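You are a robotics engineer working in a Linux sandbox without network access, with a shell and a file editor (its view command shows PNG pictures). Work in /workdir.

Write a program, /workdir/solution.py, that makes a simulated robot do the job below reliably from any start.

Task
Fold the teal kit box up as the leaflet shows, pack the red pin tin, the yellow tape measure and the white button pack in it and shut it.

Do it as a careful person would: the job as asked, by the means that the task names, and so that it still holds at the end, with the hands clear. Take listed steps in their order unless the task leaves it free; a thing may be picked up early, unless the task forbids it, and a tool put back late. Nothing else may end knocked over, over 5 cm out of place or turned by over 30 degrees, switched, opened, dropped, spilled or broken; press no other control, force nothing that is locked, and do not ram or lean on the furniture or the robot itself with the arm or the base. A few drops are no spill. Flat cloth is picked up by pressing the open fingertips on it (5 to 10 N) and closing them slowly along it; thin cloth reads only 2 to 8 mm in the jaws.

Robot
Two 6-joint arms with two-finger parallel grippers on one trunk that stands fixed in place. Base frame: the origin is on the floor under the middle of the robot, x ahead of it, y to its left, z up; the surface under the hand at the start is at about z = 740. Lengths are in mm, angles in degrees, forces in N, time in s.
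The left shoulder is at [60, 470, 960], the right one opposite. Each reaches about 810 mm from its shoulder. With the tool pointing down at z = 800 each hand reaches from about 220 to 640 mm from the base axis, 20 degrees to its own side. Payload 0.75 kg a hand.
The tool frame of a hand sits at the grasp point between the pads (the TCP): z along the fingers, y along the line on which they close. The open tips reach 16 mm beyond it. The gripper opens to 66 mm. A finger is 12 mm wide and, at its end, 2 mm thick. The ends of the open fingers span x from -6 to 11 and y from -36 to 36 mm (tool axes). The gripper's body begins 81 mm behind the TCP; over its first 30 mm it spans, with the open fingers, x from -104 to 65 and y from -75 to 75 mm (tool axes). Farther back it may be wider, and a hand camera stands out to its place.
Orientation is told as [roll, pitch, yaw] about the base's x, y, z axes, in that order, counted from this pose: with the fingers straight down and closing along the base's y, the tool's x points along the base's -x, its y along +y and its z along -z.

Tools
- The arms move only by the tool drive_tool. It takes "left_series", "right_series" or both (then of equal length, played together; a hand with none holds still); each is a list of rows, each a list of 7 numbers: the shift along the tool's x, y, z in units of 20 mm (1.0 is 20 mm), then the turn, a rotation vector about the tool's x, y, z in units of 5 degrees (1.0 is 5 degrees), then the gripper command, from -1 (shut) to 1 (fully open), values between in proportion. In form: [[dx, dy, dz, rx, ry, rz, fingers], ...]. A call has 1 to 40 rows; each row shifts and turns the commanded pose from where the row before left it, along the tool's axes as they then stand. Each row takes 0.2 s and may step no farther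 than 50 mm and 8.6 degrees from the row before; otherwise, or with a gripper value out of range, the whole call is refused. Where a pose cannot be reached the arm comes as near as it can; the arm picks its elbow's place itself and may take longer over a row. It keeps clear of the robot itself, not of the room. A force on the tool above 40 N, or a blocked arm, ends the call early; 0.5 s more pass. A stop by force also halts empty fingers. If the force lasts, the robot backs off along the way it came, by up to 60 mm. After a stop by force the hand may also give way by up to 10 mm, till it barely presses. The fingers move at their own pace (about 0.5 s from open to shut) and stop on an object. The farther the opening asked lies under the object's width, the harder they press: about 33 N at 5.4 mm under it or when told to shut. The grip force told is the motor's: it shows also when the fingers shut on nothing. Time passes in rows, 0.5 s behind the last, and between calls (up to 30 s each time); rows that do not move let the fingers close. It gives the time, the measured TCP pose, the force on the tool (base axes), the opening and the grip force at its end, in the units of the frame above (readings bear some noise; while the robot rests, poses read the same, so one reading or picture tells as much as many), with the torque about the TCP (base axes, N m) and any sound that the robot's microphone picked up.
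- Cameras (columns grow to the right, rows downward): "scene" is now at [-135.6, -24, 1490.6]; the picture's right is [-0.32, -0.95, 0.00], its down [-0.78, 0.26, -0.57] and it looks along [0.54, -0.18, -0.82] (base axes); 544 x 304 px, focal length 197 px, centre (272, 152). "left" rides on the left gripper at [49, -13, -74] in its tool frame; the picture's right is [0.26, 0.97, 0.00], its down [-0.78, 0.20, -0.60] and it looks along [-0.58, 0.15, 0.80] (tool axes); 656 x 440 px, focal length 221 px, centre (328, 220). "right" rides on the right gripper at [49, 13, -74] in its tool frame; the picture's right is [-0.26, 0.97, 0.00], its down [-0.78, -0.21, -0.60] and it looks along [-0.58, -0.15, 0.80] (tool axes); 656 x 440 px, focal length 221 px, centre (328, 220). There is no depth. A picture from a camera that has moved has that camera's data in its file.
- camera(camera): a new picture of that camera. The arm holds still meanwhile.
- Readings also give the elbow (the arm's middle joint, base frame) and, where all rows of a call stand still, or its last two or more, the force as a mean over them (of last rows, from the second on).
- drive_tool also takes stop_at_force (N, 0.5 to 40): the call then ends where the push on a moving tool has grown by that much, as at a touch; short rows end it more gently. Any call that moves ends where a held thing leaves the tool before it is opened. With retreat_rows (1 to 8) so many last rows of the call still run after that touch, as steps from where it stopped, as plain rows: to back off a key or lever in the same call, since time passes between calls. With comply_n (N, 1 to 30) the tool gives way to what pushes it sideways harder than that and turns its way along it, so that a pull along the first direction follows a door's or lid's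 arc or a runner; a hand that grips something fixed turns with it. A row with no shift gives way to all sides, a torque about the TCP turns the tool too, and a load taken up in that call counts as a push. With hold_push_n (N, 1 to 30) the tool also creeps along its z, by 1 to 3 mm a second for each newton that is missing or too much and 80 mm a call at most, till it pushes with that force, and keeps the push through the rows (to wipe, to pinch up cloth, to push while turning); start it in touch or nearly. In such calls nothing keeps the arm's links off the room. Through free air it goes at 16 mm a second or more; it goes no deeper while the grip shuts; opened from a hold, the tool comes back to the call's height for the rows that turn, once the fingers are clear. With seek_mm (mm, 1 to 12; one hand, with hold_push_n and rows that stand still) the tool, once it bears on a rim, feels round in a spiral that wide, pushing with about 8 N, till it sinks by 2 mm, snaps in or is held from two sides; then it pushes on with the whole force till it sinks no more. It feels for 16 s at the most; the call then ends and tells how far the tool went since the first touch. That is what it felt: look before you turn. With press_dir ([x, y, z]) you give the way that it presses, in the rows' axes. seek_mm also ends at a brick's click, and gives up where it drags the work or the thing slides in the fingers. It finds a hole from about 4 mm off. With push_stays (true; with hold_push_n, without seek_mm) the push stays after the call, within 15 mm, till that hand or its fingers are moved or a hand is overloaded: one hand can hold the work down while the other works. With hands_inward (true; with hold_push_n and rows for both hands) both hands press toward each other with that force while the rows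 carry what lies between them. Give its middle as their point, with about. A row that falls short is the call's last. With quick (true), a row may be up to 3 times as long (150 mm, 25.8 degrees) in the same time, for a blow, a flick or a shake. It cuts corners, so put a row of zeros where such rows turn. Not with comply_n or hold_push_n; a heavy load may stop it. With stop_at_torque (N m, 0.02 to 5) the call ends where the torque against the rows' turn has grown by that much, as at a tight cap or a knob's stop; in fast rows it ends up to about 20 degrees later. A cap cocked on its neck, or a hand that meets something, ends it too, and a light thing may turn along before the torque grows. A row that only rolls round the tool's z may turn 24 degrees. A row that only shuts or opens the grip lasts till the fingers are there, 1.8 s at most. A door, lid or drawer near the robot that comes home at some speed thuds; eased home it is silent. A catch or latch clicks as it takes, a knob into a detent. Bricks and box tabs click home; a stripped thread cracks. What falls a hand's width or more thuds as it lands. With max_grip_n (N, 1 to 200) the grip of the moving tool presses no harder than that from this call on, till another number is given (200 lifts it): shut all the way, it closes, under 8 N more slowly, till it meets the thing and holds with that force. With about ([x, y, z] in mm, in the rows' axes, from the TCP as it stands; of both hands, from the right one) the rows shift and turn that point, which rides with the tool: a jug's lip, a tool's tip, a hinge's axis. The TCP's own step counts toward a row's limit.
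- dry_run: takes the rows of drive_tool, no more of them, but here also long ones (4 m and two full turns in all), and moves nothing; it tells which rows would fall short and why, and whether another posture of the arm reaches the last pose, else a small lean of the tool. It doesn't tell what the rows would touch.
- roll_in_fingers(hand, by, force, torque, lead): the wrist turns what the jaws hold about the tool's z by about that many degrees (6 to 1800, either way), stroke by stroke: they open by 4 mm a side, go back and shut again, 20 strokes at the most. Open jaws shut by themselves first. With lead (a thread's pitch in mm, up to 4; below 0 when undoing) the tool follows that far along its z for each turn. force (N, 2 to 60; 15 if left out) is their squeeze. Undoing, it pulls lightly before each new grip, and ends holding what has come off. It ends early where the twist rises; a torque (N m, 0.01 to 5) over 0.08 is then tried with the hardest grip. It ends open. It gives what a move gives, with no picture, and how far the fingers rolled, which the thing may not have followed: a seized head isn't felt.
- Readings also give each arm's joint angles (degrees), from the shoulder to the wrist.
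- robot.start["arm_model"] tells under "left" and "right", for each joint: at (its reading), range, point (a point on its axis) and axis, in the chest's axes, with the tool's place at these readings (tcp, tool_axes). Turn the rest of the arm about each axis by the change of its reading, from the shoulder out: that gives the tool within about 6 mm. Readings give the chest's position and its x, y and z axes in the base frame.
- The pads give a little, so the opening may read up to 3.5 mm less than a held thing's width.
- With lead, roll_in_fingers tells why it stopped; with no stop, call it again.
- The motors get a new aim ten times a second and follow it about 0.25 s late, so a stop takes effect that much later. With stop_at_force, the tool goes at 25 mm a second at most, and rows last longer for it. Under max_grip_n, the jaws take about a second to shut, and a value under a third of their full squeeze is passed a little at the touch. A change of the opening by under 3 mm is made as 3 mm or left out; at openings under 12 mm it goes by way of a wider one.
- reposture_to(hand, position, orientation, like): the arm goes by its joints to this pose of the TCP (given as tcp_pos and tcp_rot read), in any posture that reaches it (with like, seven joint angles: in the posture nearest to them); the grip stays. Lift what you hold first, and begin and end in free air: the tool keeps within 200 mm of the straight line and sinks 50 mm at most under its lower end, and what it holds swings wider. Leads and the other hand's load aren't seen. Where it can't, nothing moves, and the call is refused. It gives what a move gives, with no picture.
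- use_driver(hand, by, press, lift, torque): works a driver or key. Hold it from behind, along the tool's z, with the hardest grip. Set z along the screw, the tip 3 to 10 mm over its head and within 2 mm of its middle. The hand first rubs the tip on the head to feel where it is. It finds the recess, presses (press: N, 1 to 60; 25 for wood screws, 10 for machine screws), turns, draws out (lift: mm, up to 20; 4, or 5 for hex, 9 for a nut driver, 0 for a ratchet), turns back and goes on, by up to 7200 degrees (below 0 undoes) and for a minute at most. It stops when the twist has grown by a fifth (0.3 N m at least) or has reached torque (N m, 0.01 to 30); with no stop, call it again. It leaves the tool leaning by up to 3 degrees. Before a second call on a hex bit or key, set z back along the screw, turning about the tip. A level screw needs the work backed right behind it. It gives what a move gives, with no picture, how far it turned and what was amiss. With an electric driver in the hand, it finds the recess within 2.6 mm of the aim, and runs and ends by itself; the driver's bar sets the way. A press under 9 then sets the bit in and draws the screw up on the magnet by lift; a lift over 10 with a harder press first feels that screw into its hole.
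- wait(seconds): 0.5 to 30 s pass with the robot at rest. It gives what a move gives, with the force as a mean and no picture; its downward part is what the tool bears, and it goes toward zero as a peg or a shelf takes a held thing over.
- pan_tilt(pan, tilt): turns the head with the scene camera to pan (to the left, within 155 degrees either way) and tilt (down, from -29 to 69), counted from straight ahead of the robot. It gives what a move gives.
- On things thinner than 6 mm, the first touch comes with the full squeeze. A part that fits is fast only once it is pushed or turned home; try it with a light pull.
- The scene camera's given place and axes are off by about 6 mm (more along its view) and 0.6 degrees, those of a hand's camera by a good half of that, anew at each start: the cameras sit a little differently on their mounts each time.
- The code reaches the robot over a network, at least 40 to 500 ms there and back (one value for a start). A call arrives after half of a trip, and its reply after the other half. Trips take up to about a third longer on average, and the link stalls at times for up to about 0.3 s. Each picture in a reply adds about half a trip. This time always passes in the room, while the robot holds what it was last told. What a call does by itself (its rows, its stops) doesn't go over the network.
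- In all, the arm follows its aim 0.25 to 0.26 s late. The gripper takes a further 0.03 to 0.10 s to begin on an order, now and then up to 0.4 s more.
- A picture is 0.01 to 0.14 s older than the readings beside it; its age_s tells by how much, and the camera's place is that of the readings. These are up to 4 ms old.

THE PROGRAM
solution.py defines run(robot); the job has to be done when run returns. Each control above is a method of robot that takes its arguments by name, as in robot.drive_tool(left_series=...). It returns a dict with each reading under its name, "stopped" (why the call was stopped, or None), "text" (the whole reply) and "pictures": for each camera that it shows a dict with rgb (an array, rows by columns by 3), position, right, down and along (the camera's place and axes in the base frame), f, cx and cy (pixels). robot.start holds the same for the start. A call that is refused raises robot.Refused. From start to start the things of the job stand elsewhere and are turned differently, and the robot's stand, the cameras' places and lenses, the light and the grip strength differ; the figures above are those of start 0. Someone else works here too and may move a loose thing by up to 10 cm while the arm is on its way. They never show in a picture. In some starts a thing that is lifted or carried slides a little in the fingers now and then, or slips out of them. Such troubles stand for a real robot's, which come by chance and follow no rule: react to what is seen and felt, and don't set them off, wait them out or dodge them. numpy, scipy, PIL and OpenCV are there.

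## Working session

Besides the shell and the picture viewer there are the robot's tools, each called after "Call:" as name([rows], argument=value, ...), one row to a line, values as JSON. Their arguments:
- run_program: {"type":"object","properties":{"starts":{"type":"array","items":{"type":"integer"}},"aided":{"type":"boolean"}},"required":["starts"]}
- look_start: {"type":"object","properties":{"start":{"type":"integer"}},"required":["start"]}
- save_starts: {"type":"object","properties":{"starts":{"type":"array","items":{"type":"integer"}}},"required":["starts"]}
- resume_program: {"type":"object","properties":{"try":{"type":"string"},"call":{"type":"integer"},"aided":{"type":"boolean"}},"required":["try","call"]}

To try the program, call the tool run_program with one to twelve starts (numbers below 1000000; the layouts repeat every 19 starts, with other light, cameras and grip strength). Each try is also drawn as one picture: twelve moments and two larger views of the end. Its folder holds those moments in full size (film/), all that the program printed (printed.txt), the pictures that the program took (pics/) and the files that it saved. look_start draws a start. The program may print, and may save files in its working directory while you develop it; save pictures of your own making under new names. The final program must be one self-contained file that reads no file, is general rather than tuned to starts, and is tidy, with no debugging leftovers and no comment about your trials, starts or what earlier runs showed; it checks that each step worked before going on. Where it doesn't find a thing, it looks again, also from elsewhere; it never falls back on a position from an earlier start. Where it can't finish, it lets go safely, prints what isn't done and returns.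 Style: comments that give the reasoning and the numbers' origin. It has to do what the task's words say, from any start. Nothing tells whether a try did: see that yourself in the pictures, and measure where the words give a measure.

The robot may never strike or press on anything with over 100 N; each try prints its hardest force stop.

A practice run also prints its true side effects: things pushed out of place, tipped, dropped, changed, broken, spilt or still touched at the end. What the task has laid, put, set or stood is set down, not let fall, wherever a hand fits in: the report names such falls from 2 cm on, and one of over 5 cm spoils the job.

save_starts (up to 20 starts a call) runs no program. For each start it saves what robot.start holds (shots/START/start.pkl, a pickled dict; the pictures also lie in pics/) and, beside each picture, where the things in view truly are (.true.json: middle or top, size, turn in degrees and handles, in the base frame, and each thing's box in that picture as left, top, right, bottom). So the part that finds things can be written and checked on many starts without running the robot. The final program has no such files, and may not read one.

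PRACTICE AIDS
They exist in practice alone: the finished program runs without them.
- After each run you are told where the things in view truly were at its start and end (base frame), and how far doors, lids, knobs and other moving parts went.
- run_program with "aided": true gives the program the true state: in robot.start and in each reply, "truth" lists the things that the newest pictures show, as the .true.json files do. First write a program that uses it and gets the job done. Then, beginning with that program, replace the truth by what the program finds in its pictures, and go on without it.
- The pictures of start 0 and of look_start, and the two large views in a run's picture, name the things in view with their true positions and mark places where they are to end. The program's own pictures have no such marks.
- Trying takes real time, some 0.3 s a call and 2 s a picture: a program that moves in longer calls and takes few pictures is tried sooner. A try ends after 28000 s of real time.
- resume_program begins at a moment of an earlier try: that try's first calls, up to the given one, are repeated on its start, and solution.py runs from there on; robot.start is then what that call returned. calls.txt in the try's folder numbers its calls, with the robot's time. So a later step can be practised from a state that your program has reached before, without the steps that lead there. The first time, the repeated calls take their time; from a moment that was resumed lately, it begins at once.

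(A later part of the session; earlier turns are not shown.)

Call:
run_program(starts=[126,130,116,119,125,117], aided=true)

```text
start 126: the program ran to its end; ended at 642 s after 337 calls; force stops 7, the hardest at 43 N; side effects: kit box is still touched; picture: runs/043_start126/film.png
truly, at the start (base frame, mm): teal kit box middle [381.0, 90.0, 741.0], turned 17.0 degrees; red pin tin middle [402.0, -267.0, 759.0], turned -68.0 degrees; teal kit box inside top [381.0, 91.0, 743.0], turned 17.0 degrees; yellow tape measure middle [487.0, -237.0, 758.0], turned -91.0 degrees; white button pack middle [572.0, -207.0, 759.0], turned -75.0 degrees; teal kit box left side middle [271.0, 57.0, 741.0], turned to 0.0 degrees (shut 90.0, open 0.0); teal kit box left back ear middle [242.0, 154.0, 741.0], turned to 0.0 degrees (shut 90.0, open 0.0); teal kit box left front ear middle [301.0, -42.0, 741.0], turned to -0.0 degrees (shut 90.0, open 0.0); teal kit box back wall middle [352.0, 188.0, 741.0], turned to -0.0 degrees (shut 90.0, open 0.0); teal kit box front wall middle [410.0, -8.0, 741.0], turned to -0.0 degrees (shut 90.0, open 0.0); notions board middle [487.0, -237.0, 744.0], turned -71.0 degrees; teal kit box wall top middle [419.0, -36.0, 741.0], turned to -0.0 degrees (shut 90.0, open 0.0); teal kit box left lid wing middle [223.0, 254.0, 741.0], turned to 0.0 degrees (shut 90.0, open 0.0); teal kit box inner wall middle [427.0, -63.0, 741.0], turned to -0.0 degrees (shut 90.0, open 0.0); teal kit box lid middle [324.0, 280.0, 741.0], turned to 0.0 degrees (shut 90.0, open 0.0); teal kit box right side middle [491.0, 123.0, 741.0], turned to -0.0 degrees (shut 90.0, open 0.0)
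truly, at the end (base frame, mm): teal kit box middle [407.0, 96.0, 741.0], turned 0.0 degrees; teal kit box inside top [407.0, 98.0, 743.0], turned 0.0 degrees; yellow tape measure middle [487.0, -237.0, 758.0], turned -91.0 degrees; white button pack middle [572.0, -207.0, 759.0], turned -75.0 degrees; teal kit box back wall middle [407.0, 199.0, 741.0], turned to 0.0 degrees (shut 90.0, open 0.0); teal kit box right back ear middle [473.0, 177.0, 772.0], turned to 76.3 degrees (shut 90.0, open 0.0); teal kit box left back ear middle [340.0, 176.0, 772.0], turned to 75.1 degrees (shut 90.0, open 0.0); teal kit box left front ear middle [342.0, 21.0, 772.0], turned to 86.7 degrees (shut 90.0, open 0.0); teal kit box right side middle [501.0, 97.0, 767.0], turned to 79.6 degrees (shut 90.0, open 0.0); teal kit box left side middle [313.0, 96.0, 767.0], turned to 78.7 degrees (shut 90.0, open 0.0); teal kit box wall top middle [408.0, -35.0, 742.0], turned to 0.1 degrees (shut 90.0, open 0.0); teal kit box front wall middle [408.0, -6.0, 742.0], turned to 0.0 degrees (shut 90.0, open 0.0); teal kit box inner wall middle [408.0, -63.0, 742.0], turned to -0.0 degrees (shut 90.0, open 0.0); teal kit box right front ear middle [473.0, 20.0, 772.0], turned to 83.6 degrees (shut 90.0, open 0.0); teal kit box lid middle [406.0, 296.0, 741.0], turned to -0.0 degrees (shut 90.0, open 0.0); teal kit box right lid wing middle [510.0, 299.0, 742.0], turned to 0.1 degrees (shut 90.0, open 0.0)
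truly, parts that move: teal kit box left side turns from 90 (shut) to 0 (open) degrees: 0 at the start, 0 to 147.9 on the way, 78.7 at the end; teal kit box left back ear turns from 90 (shut) to 0 (open) degrees: 0 at the start, -31.6 to 147.4 on the way, 75.1 at the end; teal kit box left front ear turns from 90 (shut) to 0 (open) degrees: -0 at the start, -31.3 to 166.7 on the way, 86.7 at the end; teal kit box back wall turns from 90 (shut) to 0 (open) degrees: -0 at the start, -0 to 0.3 on the way, 0 at the end; teal kit box front wall turns from 90 (shut) to 0 (open) degrees: -0 at the start, -0 to 0.3 on the way, 0 at the end; teal kit box wall top turns from 90 (shut) to 0 (open) degrees: -0 at the start, -0 to 0.1 on the way, 0.1 at the end; teal kit box left lid wing turns from 90 (shut) to 0 (open) degrees: 0 at the start, 0 to 0.2 on the way, 0.2 at the end; teal kit box inner wall turns from 90 (shut) to 0 (open) degrees: -0 at the start, -0 to -0 on the way, -0 at the end
failed in fold_ears RuntimeError('time cap')
x=407 y=96 N=78.7 Nb=75.1 Nf=86.7 F=79.6 Fb=76.3 Ff=83.6

start 130: the program ran to its end; ended at 642 s after 338 calls; force stops 4, the hardest at 40 N; side effects: none; picture: runs/043_start130/film.png
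truly, at the start (base frame, mm): teal kit box middle [385.0, 117.0, 741.0], turned -4.0 degrees; red pin tin middle [295.0, -157.0, 759.0], turned -118.0 degrees; teal kit box inside top [385.0, 119.0, 743.0], turned -4.0 degrees; yellow tape measure middle [372.0, -203.0, 758.0], turned -141.0 degrees; white button pack middle [449.0, -249.0, 759.0], turned -125.0 degrees; notions board middle [372.0, -203.0, 744.0], turned -121.0 degrees; teal kit box inner wall middle [373.0, -42.0, 741.0], turned to -0.0 degrees (shut 90.0, open 0.0); teal kit box left side middle [270.0, 126.0, 741.0], turned to 0.0 degrees (shut 90.0, open 0.0); teal kit box wall top middle [375.0, -14.0, 741.0], turned to -0.0 degrees (shut 90.0, open 0.0); teal kit box left front ear middle [263.0, 24.0, 741.0], turned to -0.0 degrees (shut 90.0, open 0.0); teal kit box front wall middle [377.0, 15.0, 741.0], turned to -0.0 degrees (shut 90.0, open 0.0); teal kit box left back ear middle [278.0, 227.0, 741.0], turned to 0.0 degrees (shut 90.0, open 0.0); teal kit box back wall middle [393.0, 219.0, 741.0], turned to -0.0 degrees (shut 90.0, open 0.0); teal kit box right front ear middle [491.0, 6.0, 741.0], turned to -0.0 degrees (shut 90.0, open 0.0); teal kit box right side middle [499.0, 108.0, 741.0], turned to 0.0 degrees (shut 90.0, open 0.0); teal kit box left lid wing middle [296.0, 327.0, 741.0], turned to 0.0 degrees (shut 90.0, open 0.0)
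truly, at the end (base frame, mm): teal kit box middle [354.0, 102.0, 742.0], turned 14.0 degrees; red pin tin middle [295.0, -157.0, 759.0], turned -118.0 degrees; teal kit box inside top [354.0, 104.0, 743.0], turned 14.0 degrees; yellow tape measure middle [372.0, -203.0, 758.0], turned -141.0 degrees; white button pack middle [449.0, -249.0, 759.0], turned -125.0 degrees; teal kit box lid middle [305.0, 295.0, 742.0], turned to 0.0 degrees (shut 90.0, open 0.0); teal kit box left lid wing middle [204.0, 273.0, 742.0], turned to 0.1 degrees (shut 90.0, open 0.0); teal kit box lid flap middle [283.0, 385.0, 742.0], turned to 0.0 degrees (shut 90.0, open 0.0); teal kit box back wall middle [329.0, 201.0, 742.0], turned to -0.0 degrees (shut 90.0, open 0.0); teal kit box left back ear middle [270.0, 163.0, 772.0], turned to 76.4 degrees (shut 90.0, open 0.0); teal kit box right lid wing middle [405.0, 324.0, 742.0], turned to 0.2 degrees (shut 90.0, open 0.0); teal kit box right back ear middle [396.0, 196.0, 769.0], turned to 73.7 degrees (shut 90.0, open 0.0); teal kit box left side middle [263.0, 79.0, 767.0], turned to 78.6 degrees (shut 90.0, open 0.0); teal kit box right side middle [443.0, 124.0, 767.0], turned to 84.8 degrees (shut 90.0, open 0.0); teal kit box left front ear middle [309.0, 14.0, 772.0], turned to 87.6 degrees (shut 90.0, open 0.0); notions board middle [372.0, -203.0, 744.0], turned -121.0 degrees
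truly, parts that move: teal kit box inner wall turns from 90 (shut) to 0 (open) degrees: -0 at the start, -0 to 6.7 on the way, 1.3 at the end; teal kit box left side turns from 90 (shut) to 0 (open) degrees: 0 at the start, 0 to 146 on the way, 78.6 at the end; teal kit box wall top turns from 90 (shut) to 0 (open) degrees: -0 at the start, -0 to 7.8 on the way, 1.2 at the end; teal kit box left front ear turns from 90 (shut) to 0 (open) degrees: -0 at the start, -25 to 169.1 on the way, 87.6 at the end; teal kit box front wall turns from 90 (shut) to 0 (open) degrees: -0 at the start, -0 to 77.9 on the way, 34.7 at the end; teal kit box left back ear turns from 90 (shut) to 0 (open) degrees: 0 at the start, -25.2 to 150.1 on the way, 76.4 at the end; teal kit box back wall turns from 90 (shut) to 0 (open) degrees: -0 at the start, -0.4 to 1 on the way, -0 at the end; teal kit box right front ear turns from 90 (shut) to 0 (open) degrees: -0 at the start, -29.6 to 162.6 on the way, 83.4 at the end
failed in lock_front RuntimeError('time cap')
x=354 y=102 yaw=14 in=1.3 N=78.6 to=1.2 Nf=87.6 fr=34.7 Nb=76.4 Ff=83.4 F=84.8 Fb=73.7

start 116: the program ran to its end; ended at 641 s after 326 calls; force stops 4, the hardest at 40 N; side effects: none; picture: runs/043_start116/film.png
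truly, at the start (base frame, mm): teal kit box middle [453.0, 83.0, 741.0], turned 5.0 degrees; red pin tin middle [450.0, -206.0, 759.0], turned -103.0 degrees; teal kit box inside top [453.0, 85.0, 743.0], turned 5.0 degrees; yellow tape measure middle [537.0, -230.0, 758.0], turned -126.0 degrees; white button pack middle [624.0, -255.0, 759.0], turned -110.0 degrees; teal kit box left side middle [339.0, 73.0, 741.0], turned to 0.0 degrees (shut 90.0, open 0.0); teal kit box back wall middle [444.0, 185.0, 741.0], turned to -0.0 degrees (shut 90.0, open 0.0); teal kit box left back ear middle [330.0, 174.0, 741.0], turned to 0.0 degrees (shut 90.0, open 0.0); teal kit box front wall middle [462.0, -19.0, 741.0], turned to -0.0 degrees (shut 90.0, open 0.0); teal kit box left front ear middle [348.0, -29.0, 741.0], turned to -0.0 degrees (shut 90.0, open 0.0); teal kit box right side middle [567.0, 93.0, 741.0], turned to 0.0 degrees (shut 90.0, open 0.0); teal kit box lid middle [435.0, 282.0, 741.0], turned to 0.0 degrees (shut 90.0, open 0.0); teal kit box wall top middle [464.0, -47.0, 741.0], turned to -0.0 degrees (shut 90.0, open 0.0); teal kit box left lid wing middle [332.0, 276.0, 741.0], turned to 0.0 degrees (shut 90.0, open 0.0); teal kit box right back ear middle [558.0, 195.0, 741.0], turned to 0.0 degrees (shut 90.0, open 0.0); notions board middle [537.0, -230.0, 744.0], turned -106.0 degrees
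truly, at the end (base frame, mm): teal kit box middle [412.0, 82.0, 742.0], turned -7.0 degrees; red pin tin middle [450.0, -206.0, 759.0], turned -103.0 degrees; teal kit box inside top [413.0, 83.0, 743.0], turned -7.0 degrees; yellow tape measure middle [537.0, -230.0, 758.0], turned -126.0 degrees; white button pack middle [624.0, -255.0, 759.0], turned -110.0 degrees; teal kit box right side middle [504.0, 70.0, 767.0], turned to 81.4 degrees (shut 90.0, open 0.0); teal kit box right front ear middle [467.0, -2.0, 771.0], turned to 83.3 degrees (shut 90.0, open 0.0); teal kit box right back ear middle [487.0, 153.0, 771.0], turned to 76.9 degrees (shut 90.0, open 0.0); teal kit box inner wall middle [393.0, -77.0, 742.0], turned to -0.0 degrees (shut 90.0, open 0.0); teal kit box wall top middle [396.0, -48.0, 742.0], turned to 0.2 degrees (shut 90.0, open 0.0); teal kit box front wall middle [400.0, -20.0, 742.0], turned to 0.0 degrees (shut 90.0, open 0.0); teal kit box left front ear middle [338.0, 16.0, 772.0], turned to 86.9 degrees (shut 90.0, open 0.0); teal kit box back wall middle [425.0, 183.0, 742.0], turned to -0.0 degrees (shut 90.0, open 0.0); teal kit box left back ear middle [356.0, 170.0, 772.0], turned to 74.7 degrees (shut 90.0, open 0.0); teal kit box left side middle [319.0, 93.0, 767.0], turned to 78.7 degrees (shut 90.0, open 0.0); box leaflet middle [737.0, 95.0, 873.0], turned -91.0 degrees
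truly, parts that move: teal kit box left side turns from 90 (shut) to 0 (open) degrees: 0 at the start, 0 to 147.5 on the way, 78.7 at the end; teal kit box back wall turns from 90 (shut) to 0 (open) degrees: -0 at the start, -0 to 0.2 on the way, -0 at the end; teal kit box left back ear turns from 90 (shut) to 0 (open) degrees: 0 at the start, -28.4 to 147.3 on the way, 74.7 at the end; teal kit box front wall turns from 90 (shut) to 0 (open) degrees: -0 at the start, -0 to 0.3 on the way, 0 at the end; teal kit box left front ear turns from 90 (shut) to 0 (open) degrees: -0 at the start, -28.2 to 169.5 on the way, 86.9 at the end; teal kit box right side turns from 90 (shut) to 0 (open) degrees: 0 at the start, 0 to 157.8 on the way, 81.4 at the end; teal kit box lid turns from 90 (shut) to 0 (open) degrees: 0 at the start, -0.2 to 0 on the way, -0 at the end; teal kit box wall top turns from 90 (shut) to 0 (open) degrees: -0 at the start, -0.1 to 0.2 on the way, 0.2 at the end
failed in lock_front RuntimeError('time cap')
x=412 y=82 yaw=-7 N=78.7 Nb=74.7 Nf=86.9 F=81.4 Nw=0.6 Fb=76.9 Ff=83.3

start 119: the program ran to its end; ended at 643 s after 325 calls; force stops 8, the hardest at 47 N; side effects: none; picture: runs/043_start119/film.png
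truly, at the start (base frame, mm): teal kit box middle [403.0, 144.0, 741.0], turned -7.0 degrees; red pin tin middle [632.0, -187.0, 759.0], turned 81.0 degrees; teal kit box inside top [403.0, 146.0, 743.0], turned -7.0 degrees; yellow tape measure middle [544.0, -169.0, 758.0], turned 58.0 degrees; white button pack middle [456.0, -151.0, 759.0], turned 74.0 degrees; teal kit box inner wall middle [382.0, -14.0, 741.0], turned to -0.0 degrees (shut 90.0, open 0.0); teal kit box left side middle [289.0, 159.0, 741.0], turned to 0.0 degrees (shut 90.0, open 0.0); teal kit box wall top middle [386.0, 14.0, 741.0], turned to -0.0 degrees (shut 90.0, open 0.0); teal kit box left front ear middle [276.0, 57.0, 741.0], turned to -0.0 degrees (shut 90.0, open 0.0); teal kit box front wall middle [390.0, 43.0, 741.0], turned to -0.0 degrees (shut 90.0, open 0.0); teal kit box left back ear middle [302.0, 260.0, 741.0], turned to 0.0 degrees (shut 90.0, open 0.0); teal kit box back wall middle [416.0, 245.0, 741.0], turned to -0.0 degrees (shut 90.0, open 0.0); notions board middle [544.0, -169.0, 744.0], turned 78.0 degrees; teal kit box right front ear middle [503.0, 28.0, 741.0], turned to -0.0 degrees (shut 90.0, open 0.0); teal kit box right side middle [516.0, 129.0, 741.0], turned to 0.0 degrees (shut 90.0, open 0.0); teal kit box left lid wing middle [326.0, 358.0, 741.0], turned to 0.0 degrees (shut 90.0, open 0.0)
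truly, at the end (base frame, mm): teal kit box middle [407.0, 105.0, 742.0], turned 5.0 degrees; teal kit box inside top [407.0, 106.0, 743.0], turned 5.0 degrees; yellow tape measure middle [545.0, -170.0, 758.0], turned 59.0 degrees; white button pack middle [465.0, -161.0, 759.0], turned 70.0 degrees; teal kit box right front ear middle [513.0, 11.0, 766.0], turned to -8.9 degrees (shut 90.0, open 0.0); teal kit box left back ear middle [337.0, 178.0, 770.0], turned to 77.9 degrees (shut 90.0, open 0.0); teal kit box back wall middle [399.0, 207.0, 741.0], turned to -0.0 degrees (shut 90.0, open 0.0); teal kit box wall top middle [418.0, -26.0, 748.0], turned to 1.0 degrees (shut 90.0, open 0.0); teal kit box inner wall middle [421.0, -54.0, 752.0], turned to 1.1 degrees (shut 90.0, open 0.0); teal kit box front wall middle [416.0, 3.0, 745.0], turned to 6.8 degrees (shut 90.0, open 0.0); teal kit box right side middle [500.0, 113.0, 767.0], turned to 80.6 degrees (shut 90.0, open 0.0); teal kit box right back ear middle [466.0, 191.0, 771.0], turned to 74.4 degrees (shut 90.0, open 0.0); teal kit box lid middle [391.0, 303.0, 741.0], turned to -0.0 degrees (shut 90.0, open 0.0); teal kit box left side middle [316.0, 97.0, 767.0], turned to 82.8 degrees (shut 90.0, open 0.0); teal kit box left lid wing middle [287.0, 298.0, 742.0], turned to 1.3 degrees (shut 90.0, open 0.0); notions board middle [545.0, -170.0, 744.0], turned 79.0 degrees
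truly, parts that move: teal kit box inner wall turns from 90 (shut) to 0 (open) degrees: -0 at the start, -0 to 1.3 on the way, 1.1 at the end; teal kit box left side turns from 90 (shut) to 0 (open) degrees: 0 at the start, 0 to 160.1 on the way, 82.8 at the end; teal kit box wall top turns from 90 (shut) to 0 (open) degrees: -0 at the start, -0.1 to 1.8 on the way, 1 at the end; teal kit box left front ear turns from 90 (shut) to 0 (open) degrees: -0 at the start, -75 to 7.4 on the way, -35.6 at the end; teal kit box front wall turns from 90 (shut) to 0 (open) degrees: -0 at the start, -0 to 22.5 on the way, 6.8 at the end; teal kit box left back ear turns from 90 (shut) to 0 (open) degrees: 0 at the start, -74.9 to 151 on the way, 77.9 at the end; teal kit box back wall turns from 90 (shut) to 0 (open) degrees: -0 at the start, -3.6 to 7.8 on the way, -0 at the end; teal kit box right front ear turns from 90 (shut) to 0 (open) degrees: -0 at the start, -25.1 to -0 on the way, -8.9 at the end
failed in fold_ears RuntimeError('time cap')
x=407 y=105 yaw=5 in=1.1 N=82.8 to=1 Nf=-35.6 fr=6.8 Nb=77.9 Ff=-8.9 F=80.6 Nw=1.3 tu=0.8 Fw=0.6 Fb=74.4

start 125: the program ran to its end; ended at 457 s after 204 calls; force stops 0; side effects: none; picture: runs/043_start125/film.png
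truly, at the start (base frame, mm): teal kit box middle [454.0, 84.0, 741.0], turned 8.0 degrees; red pin tin middle [412.0, -199.0, 759.0], turned -107.0 degrees; teal kit box inside top [453.0, 86.0, 743.0], turned 8.0 degrees; yellow tape measure middle [497.0, -230.0, 758.0], turned -130.0 degrees; white button pack middle [581.0, -262.0, 759.0], turned -114.0 degrees; teal kit box left side middle [340.0, 69.0, 741.0], turned to 0.0 degrees (shut 90.0, open 0.0); teal kit box left back ear middle [327.0, 170.0, 741.0], turned to 0.0 degrees (shut 90.0, open 0.0); teal kit box back wall middle [440.0, 185.0, 741.0], turned to -0.0 degrees (shut 90.0, open 0.0); teal kit box left front ear middle [354.0, -33.0, 741.0], turned to -0.0 degrees (shut 90.0, open 0.0); teal kit box left lid wing middle [324.0, 271.0, 741.0], turned to 0.0 degrees (shut 90.0, open 0.0); teal kit box front wall middle [467.0, -17.0, 741.0], turned to -0.0 degrees (shut 90.0, open 0.0); teal kit box lid middle [427.0, 281.0, 741.0], turned to 0.0 degrees (shut 90.0, open 0.0); teal kit box wall top middle [471.0, -46.0, 741.0], turned to -0.0 degrees (shut 90.0, open 0.0); teal kit box right side middle [567.0, 99.0, 741.0], turned to 0.0 degrees (shut 90.0, open 0.0); teal kit box right back ear middle [554.0, 200.0, 741.0], turned to 0.0 degrees (shut 90.0, open 0.0); teal kit box inner wall middle [475.0, -74.0, 741.0], turned to -0.0 degrees (shut 90.0, open 0.0)
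truly, at the end (base frame, mm): teal kit box middle [404.0, 58.0, 741.0], turned -1.0 degrees; red pin tin middle [412.0, -199.0, 759.0], turned -107.0 degrees; teal kit box inside top [404.0, 60.0, 743.0], turned -1.0 degrees; yellow tape measure middle [497.0, -230.0, 758.0], turned -130.0 degrees; white button pack middle [581.0, -262.0, 759.0], turned -114.0 degrees; teal kit box lid flap middle [408.0, 272.0, 879.0], turned to 91.8 degrees (shut 90.0, open 0.0); teal kit box lid middle [407.0, 230.0, 818.0], turned to 0.3 degrees (shut 90.0, open 0.0); teal kit box back wall middle [405.0, 154.0, 757.0], turned to 38.5 degrees (shut 90.0, open 0.0); teal kit box front wall middle [402.0, -44.0, 742.0], turned to 0.0 degrees (shut 90.0, open 0.0); teal kit box right lid wing middle [492.0, 219.0, 835.0], turned to 89.1 degrees (shut 90.0, open 0.0); teal kit box left lid wing middle [322.0, 222.0, 835.0], turned to 89.6 degrees (shut 90.0, open 0.0); teal kit box left side middle [289.0, 60.0, 742.0], turned to 0.0 degrees (shut 90.0, open 0.0); teal kit box right side middle [518.0, 56.0, 742.0], turned to 0.1 degrees (shut 90.0, open 0.0); teal kit box wall top middle [401.0, -73.0, 742.0], turned to 0.1 degrees (shut 90.0, open 0.0); teal kit box left front ear middle [287.0, -42.0, 742.0], turned to 0.0 degrees (shut 90.0, open 0.0); teal kit box left back ear middle [291.0, 162.0, 742.0], turned to 0.0 degrees (shut 90.0, open 0.0)
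truly, parts that move: teal kit box left side turns from 90 (shut) to 0 (open) degrees: 0 at the start, 0 to 0 on the way, 0 at the end; teal kit box left back ear turns from 90 (shut) to 0 (open) degrees: 0 at the start, 0 to 0 on the way, 0 at the end; teal kit box back wall turns from 90 (shut) to 0 (open) degrees: -0 at the start, -0.1 to 88.1 on the way, 38.5 at the end; teal kit box left front ear turns from 90 (shut) to 0 (open) degrees: -0 at the start, -0 to -0 on the way, 0 at the end; teal kit box left lid wing turns from 90 (shut) to 0 (open) degrees: 0 at the start, 0 to 167.5 on the way, 89.6 at the end; teal kit box front wall turns from 90 (shut) to 0 (open) degrees: -0 at the start, -0 to -0 on the way, 0 at the end; teal kit box lid turns from 90 (shut) to 0 (open) degrees: 0 at the start, -0.9 to 8.8 on the way, 0.3 at the end; teal kit box wall top turns from 90 (shut) to 0 (open) degrees: -0 at the start, -0 to 0.1 on the way, 0.1 at the end
done
x=404 y=58 yaw=-1 ba=38.5 Nw=89.6 Fw=89.1 tu=91.8

start 117: the program ran to its end; ended at 636 s after 294 calls; force stops 5, the hardest at 50 N; side effects: none; picture: runs/043_start117/film.png
truly, at the start (base frame, mm): teal kit box middle [343.0, 57.0, 741.0], turned 18.0 degrees; red pin tin middle [393.0, -222.0, 759.0], turned -77.0 degrees; teal kit box inside top [342.0, 59.0, 743.0], turned 18.0 degrees; yellow tape measure middle [481.0, -206.0, 758.0], turned -100.0 degrees; white button pack middle [570.0, -191.0, 759.0], turned -84.0 degrees; notions board middle [481.0, -206.0, 744.0], turned -80.0 degrees; teal kit box inner wall middle [391.0, -95.0, 741.0], turned to -0.0 degrees (shut 90.0, open 0.0); teal kit box wall top middle [382.0, -68.0, 741.0], turned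 to -0.0 degrees (shut 90.0, open 0.0); teal kit box back wall middle [311.0, 154.0, 741.0], turned to -0.0 degrees (shut 90.0, open 0.0); teal kit box front wall middle [374.0, -40.0, 741.0], turned to -0.0 degrees (shut 90.0, open 0.0); teal kit box left front ear middle [264.0, -75.0, 741.0], turned to -0.0 degrees (shut 90.0, open 0.0); teal kit box right side middle [452.0, 92.0, 741.0], turned to 0.0 degrees (shut 90.0, open 0.0); teal kit box right back ear middle [421.0, 189.0, 741.0], turned to 0.0 degrees (shut 90.0, open 0.0); teal kit box left side middle [233.0, 22.0, 741.0], turned to 0.0 degrees (shut 90.0, open 0.0); teal kit box left back ear middle [203.0, 119.0, 741.0], turned to 0.0 degrees (shut 90.0, open 0.0); teal kit box lid middle [282.0, 247.0, 741.0], turned to 0.0 degrees (shut 90.0, open 0.0)
truly, at the end (base frame, mm): teal kit box middle [267.0, 9.0, 742.0], turned -17.0 degrees; red pin tin middle [393.0, -222.0, 759.0], turned -77.0 degrees; teal kit box inside top [268.0, 10.0, 743.0], turned -17.0 degrees; yellow tape measure middle [481.0, -206.0, 758.0], turned -100.0 degrees; white button pack middle [570.0, -191.0, 759.0], turned -84.0 degrees; teal kit box lid flap middle [355.0, 287.0, 742.0], turned to 0.1 degrees (shut 90.0, open 0.0); teal kit box lid middle [327.0, 199.0, 741.0], turned to -0.0 degrees (shut 90.0, open 0.0); teal kit box right lid wing middle [409.0, 176.0, 761.0], turned to 90.0 degrees (shut 90.0, open 0.0); teal kit box left lid wing middle [248.0, 227.0, 761.0], turned to 93.1 degrees (shut 90.0, open 0.0); teal kit box back wall middle [298.0, 106.0, 741.0], turned to 0.0 degrees (shut 90.0, open 0.0); teal kit box right back ear middle [407.0, 71.0, 742.0], turned to 0.0 degrees (shut 90.0, open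 0.0); teal kit box left back ear middle [189.0, 140.0, 742.0], turned to 0.0 degrees (shut 90.0, open 0.0); box leaflet middle [618.0, 110.0, 873.0], turned -93.0 degrees; notions board middle [481.0, -206.0, 744.0], turned -80.0 degrees; teal kit box right front ear middle [346.0, -124.0, 742.0], turned to 0.1 degrees (shut 90.0, open 0.0); teal kit box inner wall middle [219.0, -144.0, 742.0], turned to -0.0 degrees (shut 90.0, open 0.0)
truly, parts that move: teal kit box inner wall turns from 90 (shut) to 0 (open) degrees: -0 at the start, -0 to -0 on the way, -0 at the end; teal kit box wall top turns from 90 (shut) to 0 (open) degrees: -0 at the start, -0 to 0.1 on the way, 0.1 at the end; teal kit box back wall turns from 90 (shut) to 0 (open) degrees: -0 at the start, -0.1 to 0.1 on the way, 0 at the end; teal kit box front wall turns from 90 (shut) to 0 (open) degrees: -0 at the start, -0 to -0 on the way, -0 at the end; teal kit box left front ear turns from 90 (shut) to 0 (open) degrees: -0 at the start, -0 to -0 on the way, 0 at the end; teal kit box right side turns from 90 (shut) to 0 (open) degrees: 0 at the start, 0 to 0 on the way, 0 at the end; teal kit box right back ear turns from 90 (shut) to 0 (open) degrees: 0 at the start, 0 to 0 on the way, 0 at the end; teal kit box left side turns from 90 (shut) to 0 (open) degrees: 0 at the start, 0 to 0.2 on the way, 0.2 at the end
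failed in fold_flaps Failed('the tuck flap does not come off the table')
x=267 y=9 yaw=-17 Fw=90 Nw=93.1
```

```bash
cd /workdir; for n in 126 130 116 119 125 117; do echo == $n; grep -E '^(>|CHECK|SURVEY|   ->|   !)' runs/043_start$n/log.txt | sed 's/  */ /g' | python3 -c "
import sys,re
out=[];last={}
for l in sys.stdin:
    l=l.strip()
    if l.startswith('->'):
        d=dict(x.split('=') for x in l.split()[2:]); ch=[f'{k}={float(v):.0f}' for k,v in d.items() if k not in 'x y yaw z'.split() and abs(float(v)-float(last.get(k,0)))>3]; last=d
        if ch: out.append('['+l.split()[1]+' '+' '.join(ch)+']')
    elif l.startswith('!'):
        if 'force' in l: out.append('STOP'+l.split()[1])
    elif l.startswith('CHECK'): out.append(' '.join(l.split()[:6])+'\n')
    else: out.append(l[:70].replace('>best_placing','BP').replace(' left 0','').replace('>',''))
print(' '.join(out))"; done
```

```text
== 126
SURVEY [381. 90. 17.] [382.1 92. 16.9] [(204, 0.12), (110, 0.19), (145 CHECKPOINT survey call 27 t 66.5
 lift far [52 F=34] stroke far 170 200 24 [65 F=78 Fb=-8 Ff=-8] stroke far 170 200 24 STOP73 [75 F=84 Fb=-12 Ff=-12] stroke far 170 200 24 STOP81 stroke far 170 200 24 STOP91 BP lift near left 55 lift near left 55 lift near left 55 [167 N=12] lift near left 55 [176 N=31] lift near left 55 [186 N=43] stroke near left 55 170 200 24 STOP193 [196 N=75 Nb=-6 Nf=-6] stroke near left 55 170 200 24 STOP202 [205 N=80] stroke near left 55 170 200 24 STOP212 stroke near left 55 170 200 24 STOP222 CHECKPOINT fold_sides call 225 t 458.8
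 BP push_ear far back ear 63 [271 F=82 Fb=76] push_ear near back ear 55 [295 N=81 Nb=75] push_ear far front ear 55 [316 Ff=84] push_ear near front ear 55
== 130
SURVEY [385. 117. -4.] [383.2 116.6 -4.3] [(225, 0.13), (187, 0.22), ( CHECKPOINT survey call 27 t 68.0
 BP lift far [65 F=31] lift far [77 F=41] stroke far left -55 170 200 24 [90 Ff=-5 F=79 Fb=-5] stroke far 170 200 24 [101 F=84] stroke far 170 200 24 BP lift near [148 N=35] stroke near 170 200 24 STOP155 [158 N=75 Nf=-4 Nb=-4] stroke near 170 200 24 STOP164 [167 N=79] stroke near 170 200 24 STOP174 stroke near left 55 170 200 24 STOP186 [189 Ff=-4] CHECKPOINT fold_sides call 189 t 393.6
 BP [205 Ff=-7] push_ear far back ear 63 [227 F=82 Fb=74] push_ear near back ear 55 [250 N=80 Nb=77] push_ear far front ear 55 [272 Ff=84 F=79] push_ear near front ear 55 [293 Nf=88] CHECKPOINT fold_ears call 293 t 562.1
 raise_front [320 fr=36 F=85] BP
== 116
SURVEY [453. 83. 5.] [452.5 81.5 4.5] [(214, 0.11), (167, 0.33), (203, CHECKPOINT survey call 25 t 53.4
 BP lift far left -55 lift far left -55 [75 F=5] lift far left -55 lift far left -55 [99 F=25] lift far [112 F=47] stroke far 170 200 24 [120 F=81 Fb=-26 Ff=-26] stroke far 170 200 24 [130 F=87] stroke far 170 200 24 [138 Fb=-33 Ff=-33] BP lift near [175 N=33] stroke near 170 200 24 STOP181 [184 N=75 Nb=-7 Nf=-7] stroke near 170 200 24 STOP189 [192 N=79] stroke near 170 200 24 STOP197 [200 N=83] stroke near left 55 170 200 24 STOP209 CHECKPOINT fold_sides call 212 t 450.5
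 push_ear far back ear 63 [234 F=83 Fb=77] push_ear near back ear 55 [257 N=80 Nb=75] BP push_ear far front ear 55 [300 Ff=83] push_ear near front ear 63 [324 Nf=87] CHECKPOINT fold_ears call 324 t 633.3

== 119
SURVEY [403. 144. -7.] [402.6 146.9 -7.3] [(210, 0.1), (198, 0.19), (1 CHECKPOINT survey call 27 t 66.5
 lift far lift far [62 F=8] lift far [75 F=30] lift far [90 F=44] stroke far 170 200 24 STOP97 [100 F=72] stroke far 170 200 24 [110 F=80] stroke far 170 200 24 [119 Ff=-6 F=84 Fb=-6] stroke far 170 200 24 BP lift near left 55 STOP157 STOP161 lift near left 55 STOP172 lift near left 55 STOP190 [193 tilt=66 N=38] BP [198 tilt=52] [201 tilt=69] stroke near left 55 170 200 24 STOP220 [223 tilt=6 N=31 ba=4] lift near left 55 [235 N=50 Nf=-3] stroke near left 55 170 200 24 STOP242 [244 N=82 Nf=-27 fr=8 Nb=-27 F=80] stroke near left 55 170 200 24 STOP253 [255 N=89 Nf=-36 Nb=-36 Ff=-12] CHECKPOINT fold_sides call 255 t 525.9
 BP push_ear far back ear 63 [301 Fb=74] push_ear near back ear 55 [324 N=83 Nb=78]
== 125
SURVEY [454. 84. 8.] [452.3 83. 7.4] [(219, 0.09), (176, 0.14), (201,  CHECKPOINT survey call 25 t 56.3
 lift far wing left -205 [43 Fw=6] lift far wing left -205 [54 Fw=35] stroke far wing left -205 165 24 14 [64 Fw=84] stroke far wing left -205 165 24 14 [72 Fw=90] lift near wing left 205 [91 Nw=55] stroke near wing left 205 165 24 14 [99 Nw=90] lift tuck [113 tu=37] stroke tuck 165 24 14 [122 tu=86] stroke tuck 165 24 14 [130 tu=92] CHECKPOINT fold_flaps call 130 t 316.7
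 BP raise_back near wing [168 ba=18] [177 ba=33] raise_back far wing [190 ba=36] raise_back far wing CHECKPOINT stand_back call 204 t 455.2

== 117
SURVEY [343. 57. 18.] [346.4 55.5 18.1] [(210, 0.07), (128, 0.15), (20 CHECKPOINT survey call 27 t 68.3
 BP lift far wing left -205 [59 Fw=8] lift far wing left -205 [67 Fw=27] lift far wing left -205 [76 Fw=41] stroke far wing left -205 165 24 14 [86 Fw=87] stroke far wing left -205 165 24 14 [95 Fw=92] BP lift near wing left 240 STOP123 STOP126 lift near wing left 240 STOP135 STOP138 lift near wing left 240 STOP151 [155 Nw=22] lift near wing left 240 [164 Nw=42] stroke near wing left 205 165 24 14 [172 Nw=87] stroke near wing left 205 165 24 14 [180 Nw=93] lift tuck lift tuck lift tuck lift tuck lift tuck lift tuck lift tuck lift tuck
```

```bash
cd /workdir; f() { sed 's/  */ /g; s/\[ /[/g; s/ \]/]/g' runs/043_start$1/log.txt | cut -c1-${3:-130}; }; f 117 | awk '/>lift tuck/{c++} c==1||c==2' | head -50; echo; f 119 | awk '/>lift near/{c++} c>=1&&c<=3' | grep -v "^ margin" | head -70
```

```text
>lift tuck left 0
 183 lift l [-1 289 12] e[-0.5 -0.7 0.4] F[1 -1 3] o58 g0 | 
 184 lift l [0 289 3] e[-0.4 -0.9 1.5] F[-4 0 7] o58 g0 | 
 185 set_astride l [0 289 3] e[-0.1 -0.6 1.6] F[-5 0 21] o58 g0 | 
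 astride -3.4 13 lack 0.16
 186 set_astride l [0 289 3] e[0.1 -0.4 1.7] F[1 -1 34] o57 g0 | 
 astride -3.6 20.0 lack -0.12
 187 lean_over l [-2 276 19] e[-2.5 -0.1 -2.5] F[3 7 21] o38 g0 | x=342 y=55 tu=1.4
 188 lift l [-2 297 6] e[-1.8 3.3 1.3] F[-1 0 17] o65 g0 | x=341
 189 set_astride l [-2 293 3] e[-1.9 3.4 1.4] F[-4 2 26] o59 g0 | y=54
 astride -3.4 13 lack 0.31
 190 set_astride l [-2 293 3] e[-1.8 3.4 1.7] F[-4 2 37] o59 g0 | 
 astride -3.8 19.6 lack -0.19
 191 lean_over l [-3 278 21] e[-3. 2.1 -0.6] F[2 8 20] o43 g0 | x=336 y=50 yaw=-11
 192 lift l [-3 296 6] e[-2.6 3.2 1.6] F[1 0 16] o65 g0 | y=49
 193 let_go l [-4 297 13] e[-1.3 0.7 -1.4] F[5 -1 -4] o66 g0 | y=50 yaw=-10
 194 lift l [-2 288 79] e[-1.5 -1.1 -2.1] F[0 -1 -3] o66 g0 | 
 -> 195 x=336 y=50 yaw=-10 Fw=90 Nw=93.2
 margin strokes_on 12.0
>lift tuck left 0
 196 lift l [0 289 14] e[-0.1 -0.2 2.4] F[1 0 2] o58 g0 | 
 197 lift l [1 290 12] e[1.5 0.4 0.7] F[-4 2 2] o58 g0 | 
 198 lift l [0 290 12] e[0. 0.3 -0.2] F[-1 1 3] o58 g0 | 
 199 lift l [0 289 3] e[-0.2 -0.3 1.6] F[-1 0 7] o58 g0 | 
 200 set_astride l [0 290 3] e[-0.1 0. 1.8] F[-1 -1 24] o57 g0 | 
 astride -3.4 13 lack 0.14
 201 set_astride l [0 290 3] e[0.1 0.2 1.6] F[0 -1 36] o57 g0 | 
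 astride -3.6 20.0 lack -0.15
 202 lean_over l [0 281 21] e[0.3 4.8 -0.9] F[3 8 24] o42 g0 | tu=1.5
 203 lift l [0 298 6] e[0.2 5. 1.5] F[2 2 14] o65 g0 | x=332 y=48 yaw=-11
 204 set_astride l [0 297 3] e[0.4 7.1 1.8] F[-1 3 26] o58 g0 | 
 astride -3.4 13 lack 0.38
 205 set_astride l [1 296 3] e[0.5 7. 2.2] F[-1 3 37] o58 g1 | 
 astride -3.9 19.7 lack -0.13
 206 lean_over l [-1 280 20] e[-1.1 3.6 -1.9] F[3 8 22] o40 g0 | x=331 y=44 tu=0.1
 207 lift l [0 298 6] e[-0.3 4.5 0.9] F[2 1 14] o65 g0 | x=330 y=43
 208 let_go l [-3 299 11] e[-2.2 1.6 -2.6] F[0 -1 -4] o66 g0 | y=44
 209 lift l [-2 290 80] e[-2.1 0.4 -1.4] F[2 -2 -4] o66 g0 | 
 -> 210 x=330 y=44 yaw=-11 Fw=90 Nw=93.2
 margin strokes_on 12.0

>lift near left 55
 151 lift l [-111 57 11] e[-0.3 1.8 -0.] F[1 1 3] o66 g0 | 
 152 lift l [-110 54 11] e[0.7 -0.6 0.1] F[5 -4 -4] o66 g0 | 
 153 lift l [-111 55 2] e[-0.5 0.4 0.6] F[-5 3 10] o66 g0 | 
 154 set_astride l [-111 56 2] e[-0.5 0.6 0.4] F[-2 1 24] o66 g0 | 
 astride -3.1 13 lack 0.34
 155 set_astride l [-111 55 2] e[-0.7 0.5 0.9] F[4 0 31] o66 g0 | 
 astride -3.5 20.0 lack -0.33
 156 set_astride l [-111 56 1] e[-0.8 0.6 0.3] F[-2 2 29] o66 g0 | 
 astride -3.1 20.0 lack 0.37
 ! 157 ['stopped in row 3 (left hand): the force on the tool passed its limit at 47 N (the readings are from after the stop); the 
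 157 lean_over l [-113 55 2] e[0. 0. 0.] F[-1 0 1] o59 g0 | x=374 y=176 z=741
 158 lift l [-114 55 5] e[-3. 0.2 0.3] F[2 -2 8] o66 g0 | x=376 y=175
 159 set_astride l [-113 55 2] e[-2.7 0.4 0.5] F[3 -2 14] o66 g0 | x=377
 astride -3.1 13 lack 0.25
 160 set_astride l [-113 56 2] e[-2.7 0.6 0.6] F[-2 0 38] o66 g0 | 
 astride -3.4 20.0 lack -0.01
 ! 161 ['stopped in row 2 (left hand): the force on the tool passed its limit at 44 N (the readings are from after the stop); the 
 161 lean_over l [-115 55 2] e[0. 0. 0.] F[-2 -1 4] o62 g0 | 
 162 lift l [-115 55 5] e[-4.1 0.3 0.4] F[0 -1 12] o65 g0 | x=379 y=174
 163 let_go l [-116 56 14] e[-1.2 0.3 0.7] F[3 -2 -3] o66 g0 | y=175 z=742
 164 lift l [-111 57 83] e[-0.5 2.2 1.6] F[6 -3 -2] o66 g0 | 
 -> 165 x=379 y=175 yaw=-14 Nf=0.7 Ff=-6.8 F=85.5 Fw=0.6 Fb=-6.9
>lift near left 55
 166 lift l [-110 57 8] e[0.4 1.9 -3.3] F[1 -2 2] o66 g0 | 
 167 lift l [-112 56 11] e[-1.1 1.3 -0.5] F[0 1 -4] o66 g0 | 
 168 lift l [-111 55 11] e[-0.7 -0.1 0.] F[0 1 -3] o66 g0 | 
 169 lift l [-111 55 2] e[-0.3 -0.1 0.7] F[-5 2 16] o66 g0 | 
 170 set_astride l [-111 55 2] e[-0.3 -0. 0.5] F[0 -1 33] o66 g0 | 
 astride -3.1 13 lack 0.15
 171 set_astride l [-111 55 2] e[-0.4 -0.1 0.7] F[0 -1 28] o66 g0 | 
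 astride -3.3 13.0 lack 0.03
 ! 172 ['stopped in row 4 (left hand): the force on the tool passed its limit at 40 N (the readings are from after the stop); the 
 172 lean_over l [-113 55 1] e[0. 0. 0.] F[0 0 1] o59 g0 | y=174 z=741
 173 lift l [-112 52 5] e[-1.2 -2.7 0.3] F[3 -1 11] o66 g0 | x=382 y=172
 174 set_astride l [-112 53 2] e[-1.6 -2.3 0.5] F[4 -3 10] o66 g0 | z=742
 astride -3.1 13 lack 0.27
 175 set_astride l [-113 53 2] e[-1.8 -2.1 1.] F[4 -3 13] o66 g0 | 
 astride -3.4 20.0 lack -0.18
 176 lean_over l [-100 54 23] e[-3.9 -0.8 -2.1] F[-11 -1 21] o50 g0 | x=383 z=741
 177 lift l [-114 54 5] e[-2.8 -1.4 0.5] F[4 -1 7] o66 g0 | x=386 N=1.1
 178 let_go l [-115 53 12] e[-0.9 -0.5 -1.] F[3 -2 -4] o66 g0 | x=385 z=742
 179 lift l [-110 55 82] e[0.2 -0.4 0.4] F[6 -2 -2] o66 g0 | 
 -> 180 x=385 y=172 yaw=-14 N=1.1 Nf=0.7 Ff=-6.8 F=85.4 Fw=0.6 Fb=-6.9
>lift near left 55
 181 lift l [-109 55 11] e[1.4 -0. -1.6] F[-5 2 2] o66 g0 | 
 182 lift l [-110 55 12] e[0.8 0.4 0.] F[4 -3 -4] o66 g0 | 
 183 lift l [-111 55 2] e[-0.7 0.1 0.8] F[-1 2 10] o66 g0 | 
 184 set_astride l [-111 55 2] e[-0.8 0.1 0.7] F[1 0 22] o66 g0 | 
 astride -3.1 13 lack 0.02
 185 set_astride l [-112 55 2] e[-0.9 0.2 0.5] F[2 -2 30] o66 g0 | 
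 astride -3.1 20.0 lack 0.29
 186 lean_over l [-101 56 23] e[-4.4 1. -1.5] F[-13 2 20] o50 g4 | x=386 y=171 z=741 N=58
 187 lift l [-114 55 5] e[-3.1 0.1 0.6] F[5 -1 5] o66 g0 | x=390 yaw=-13 N=25.3
 188 set_astride l [-114 55 2] e[-3.1 -0.1 0.4] F[3 -1 9] o66 g0 | z=742
 astride -3.1 13 lack 0.61
 189 lean_over l [-96 57 20] e[-3.4 1.6 0.3] F[-12 3 20] o41 g10 | x=391 y=170 yaw=-14 z=741 N=79
 ! 190 ['stopped in row 2 (left hand): the force on the tool passed its limit at 40 N (the readings are from after the stop); the 
 190 lift l [-97 56 28] e[0. 0. 0.] F[-7 3 7] o65 g0 | x=396 y=168 z=742 N=37.7
 191 let_go l [-97 55 30] e[0.5 -0.3 -6.4] F[7 -3 -6] o65 g0 | x=397 yaw=-13 z=744 tilt=1
 192 lift l [-110 54 78] e[1.1 -0.5 -3.4] F[5 -2 -3] o65 g0 | x=348 y=182 yaw=-9 z=899 tilt=65 ba=-2.1 li=-1
 -> 193 x=348 y=182 yaw=-9 z=900 tilt=66 N=37.5 Nf=0.7 ba=-2.1 Ff=-6.8 F=85.1 li=-1 Fw=0.6 Fb=-6.9
>best_placing
<best_placing [372. 180. -15.] cpu 1.8
 194 go l [5 191 74] e[4. -5. 0.6] F[-5 0 0] o27 g0 | x=452 y=335 yaw=24 z=896 tilt=57 ba=1.3 li=1.1
 195 go r [-45 -99 70] e[-1.7 1.6 -4.2] F[-2 -12 2] o0 g20 | x=446 y=334 yaw=22 z=892 tilt=52
 -> 198 x=446 y=334 yaw=22 z=892 tilt=52 N=37.3 Nf=0.7 ba=0.8 Ff=-6.8 F=85.1 li=0.7 Fw=0.6 Fb=-6.9
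 199 go r [-349 -574 244] e[6.4 2.6 4.4] F[5 1 1] o66 g0 | 
 200 go l [-103 5 79] e[0.1 4.8 -1.8] F[-2 4 0] o66 g0 | x=432 y=274 yaw=27 z=903 tilt=69 ba=-0.7
 -> 201 x=432 y=274 yaw=27 z=903 tilt=69 N=37.3 Nf=0.7 ba=-0.7 Ff=-6.8 F=85.1 Fw=0.6 Fb=-6.9
```

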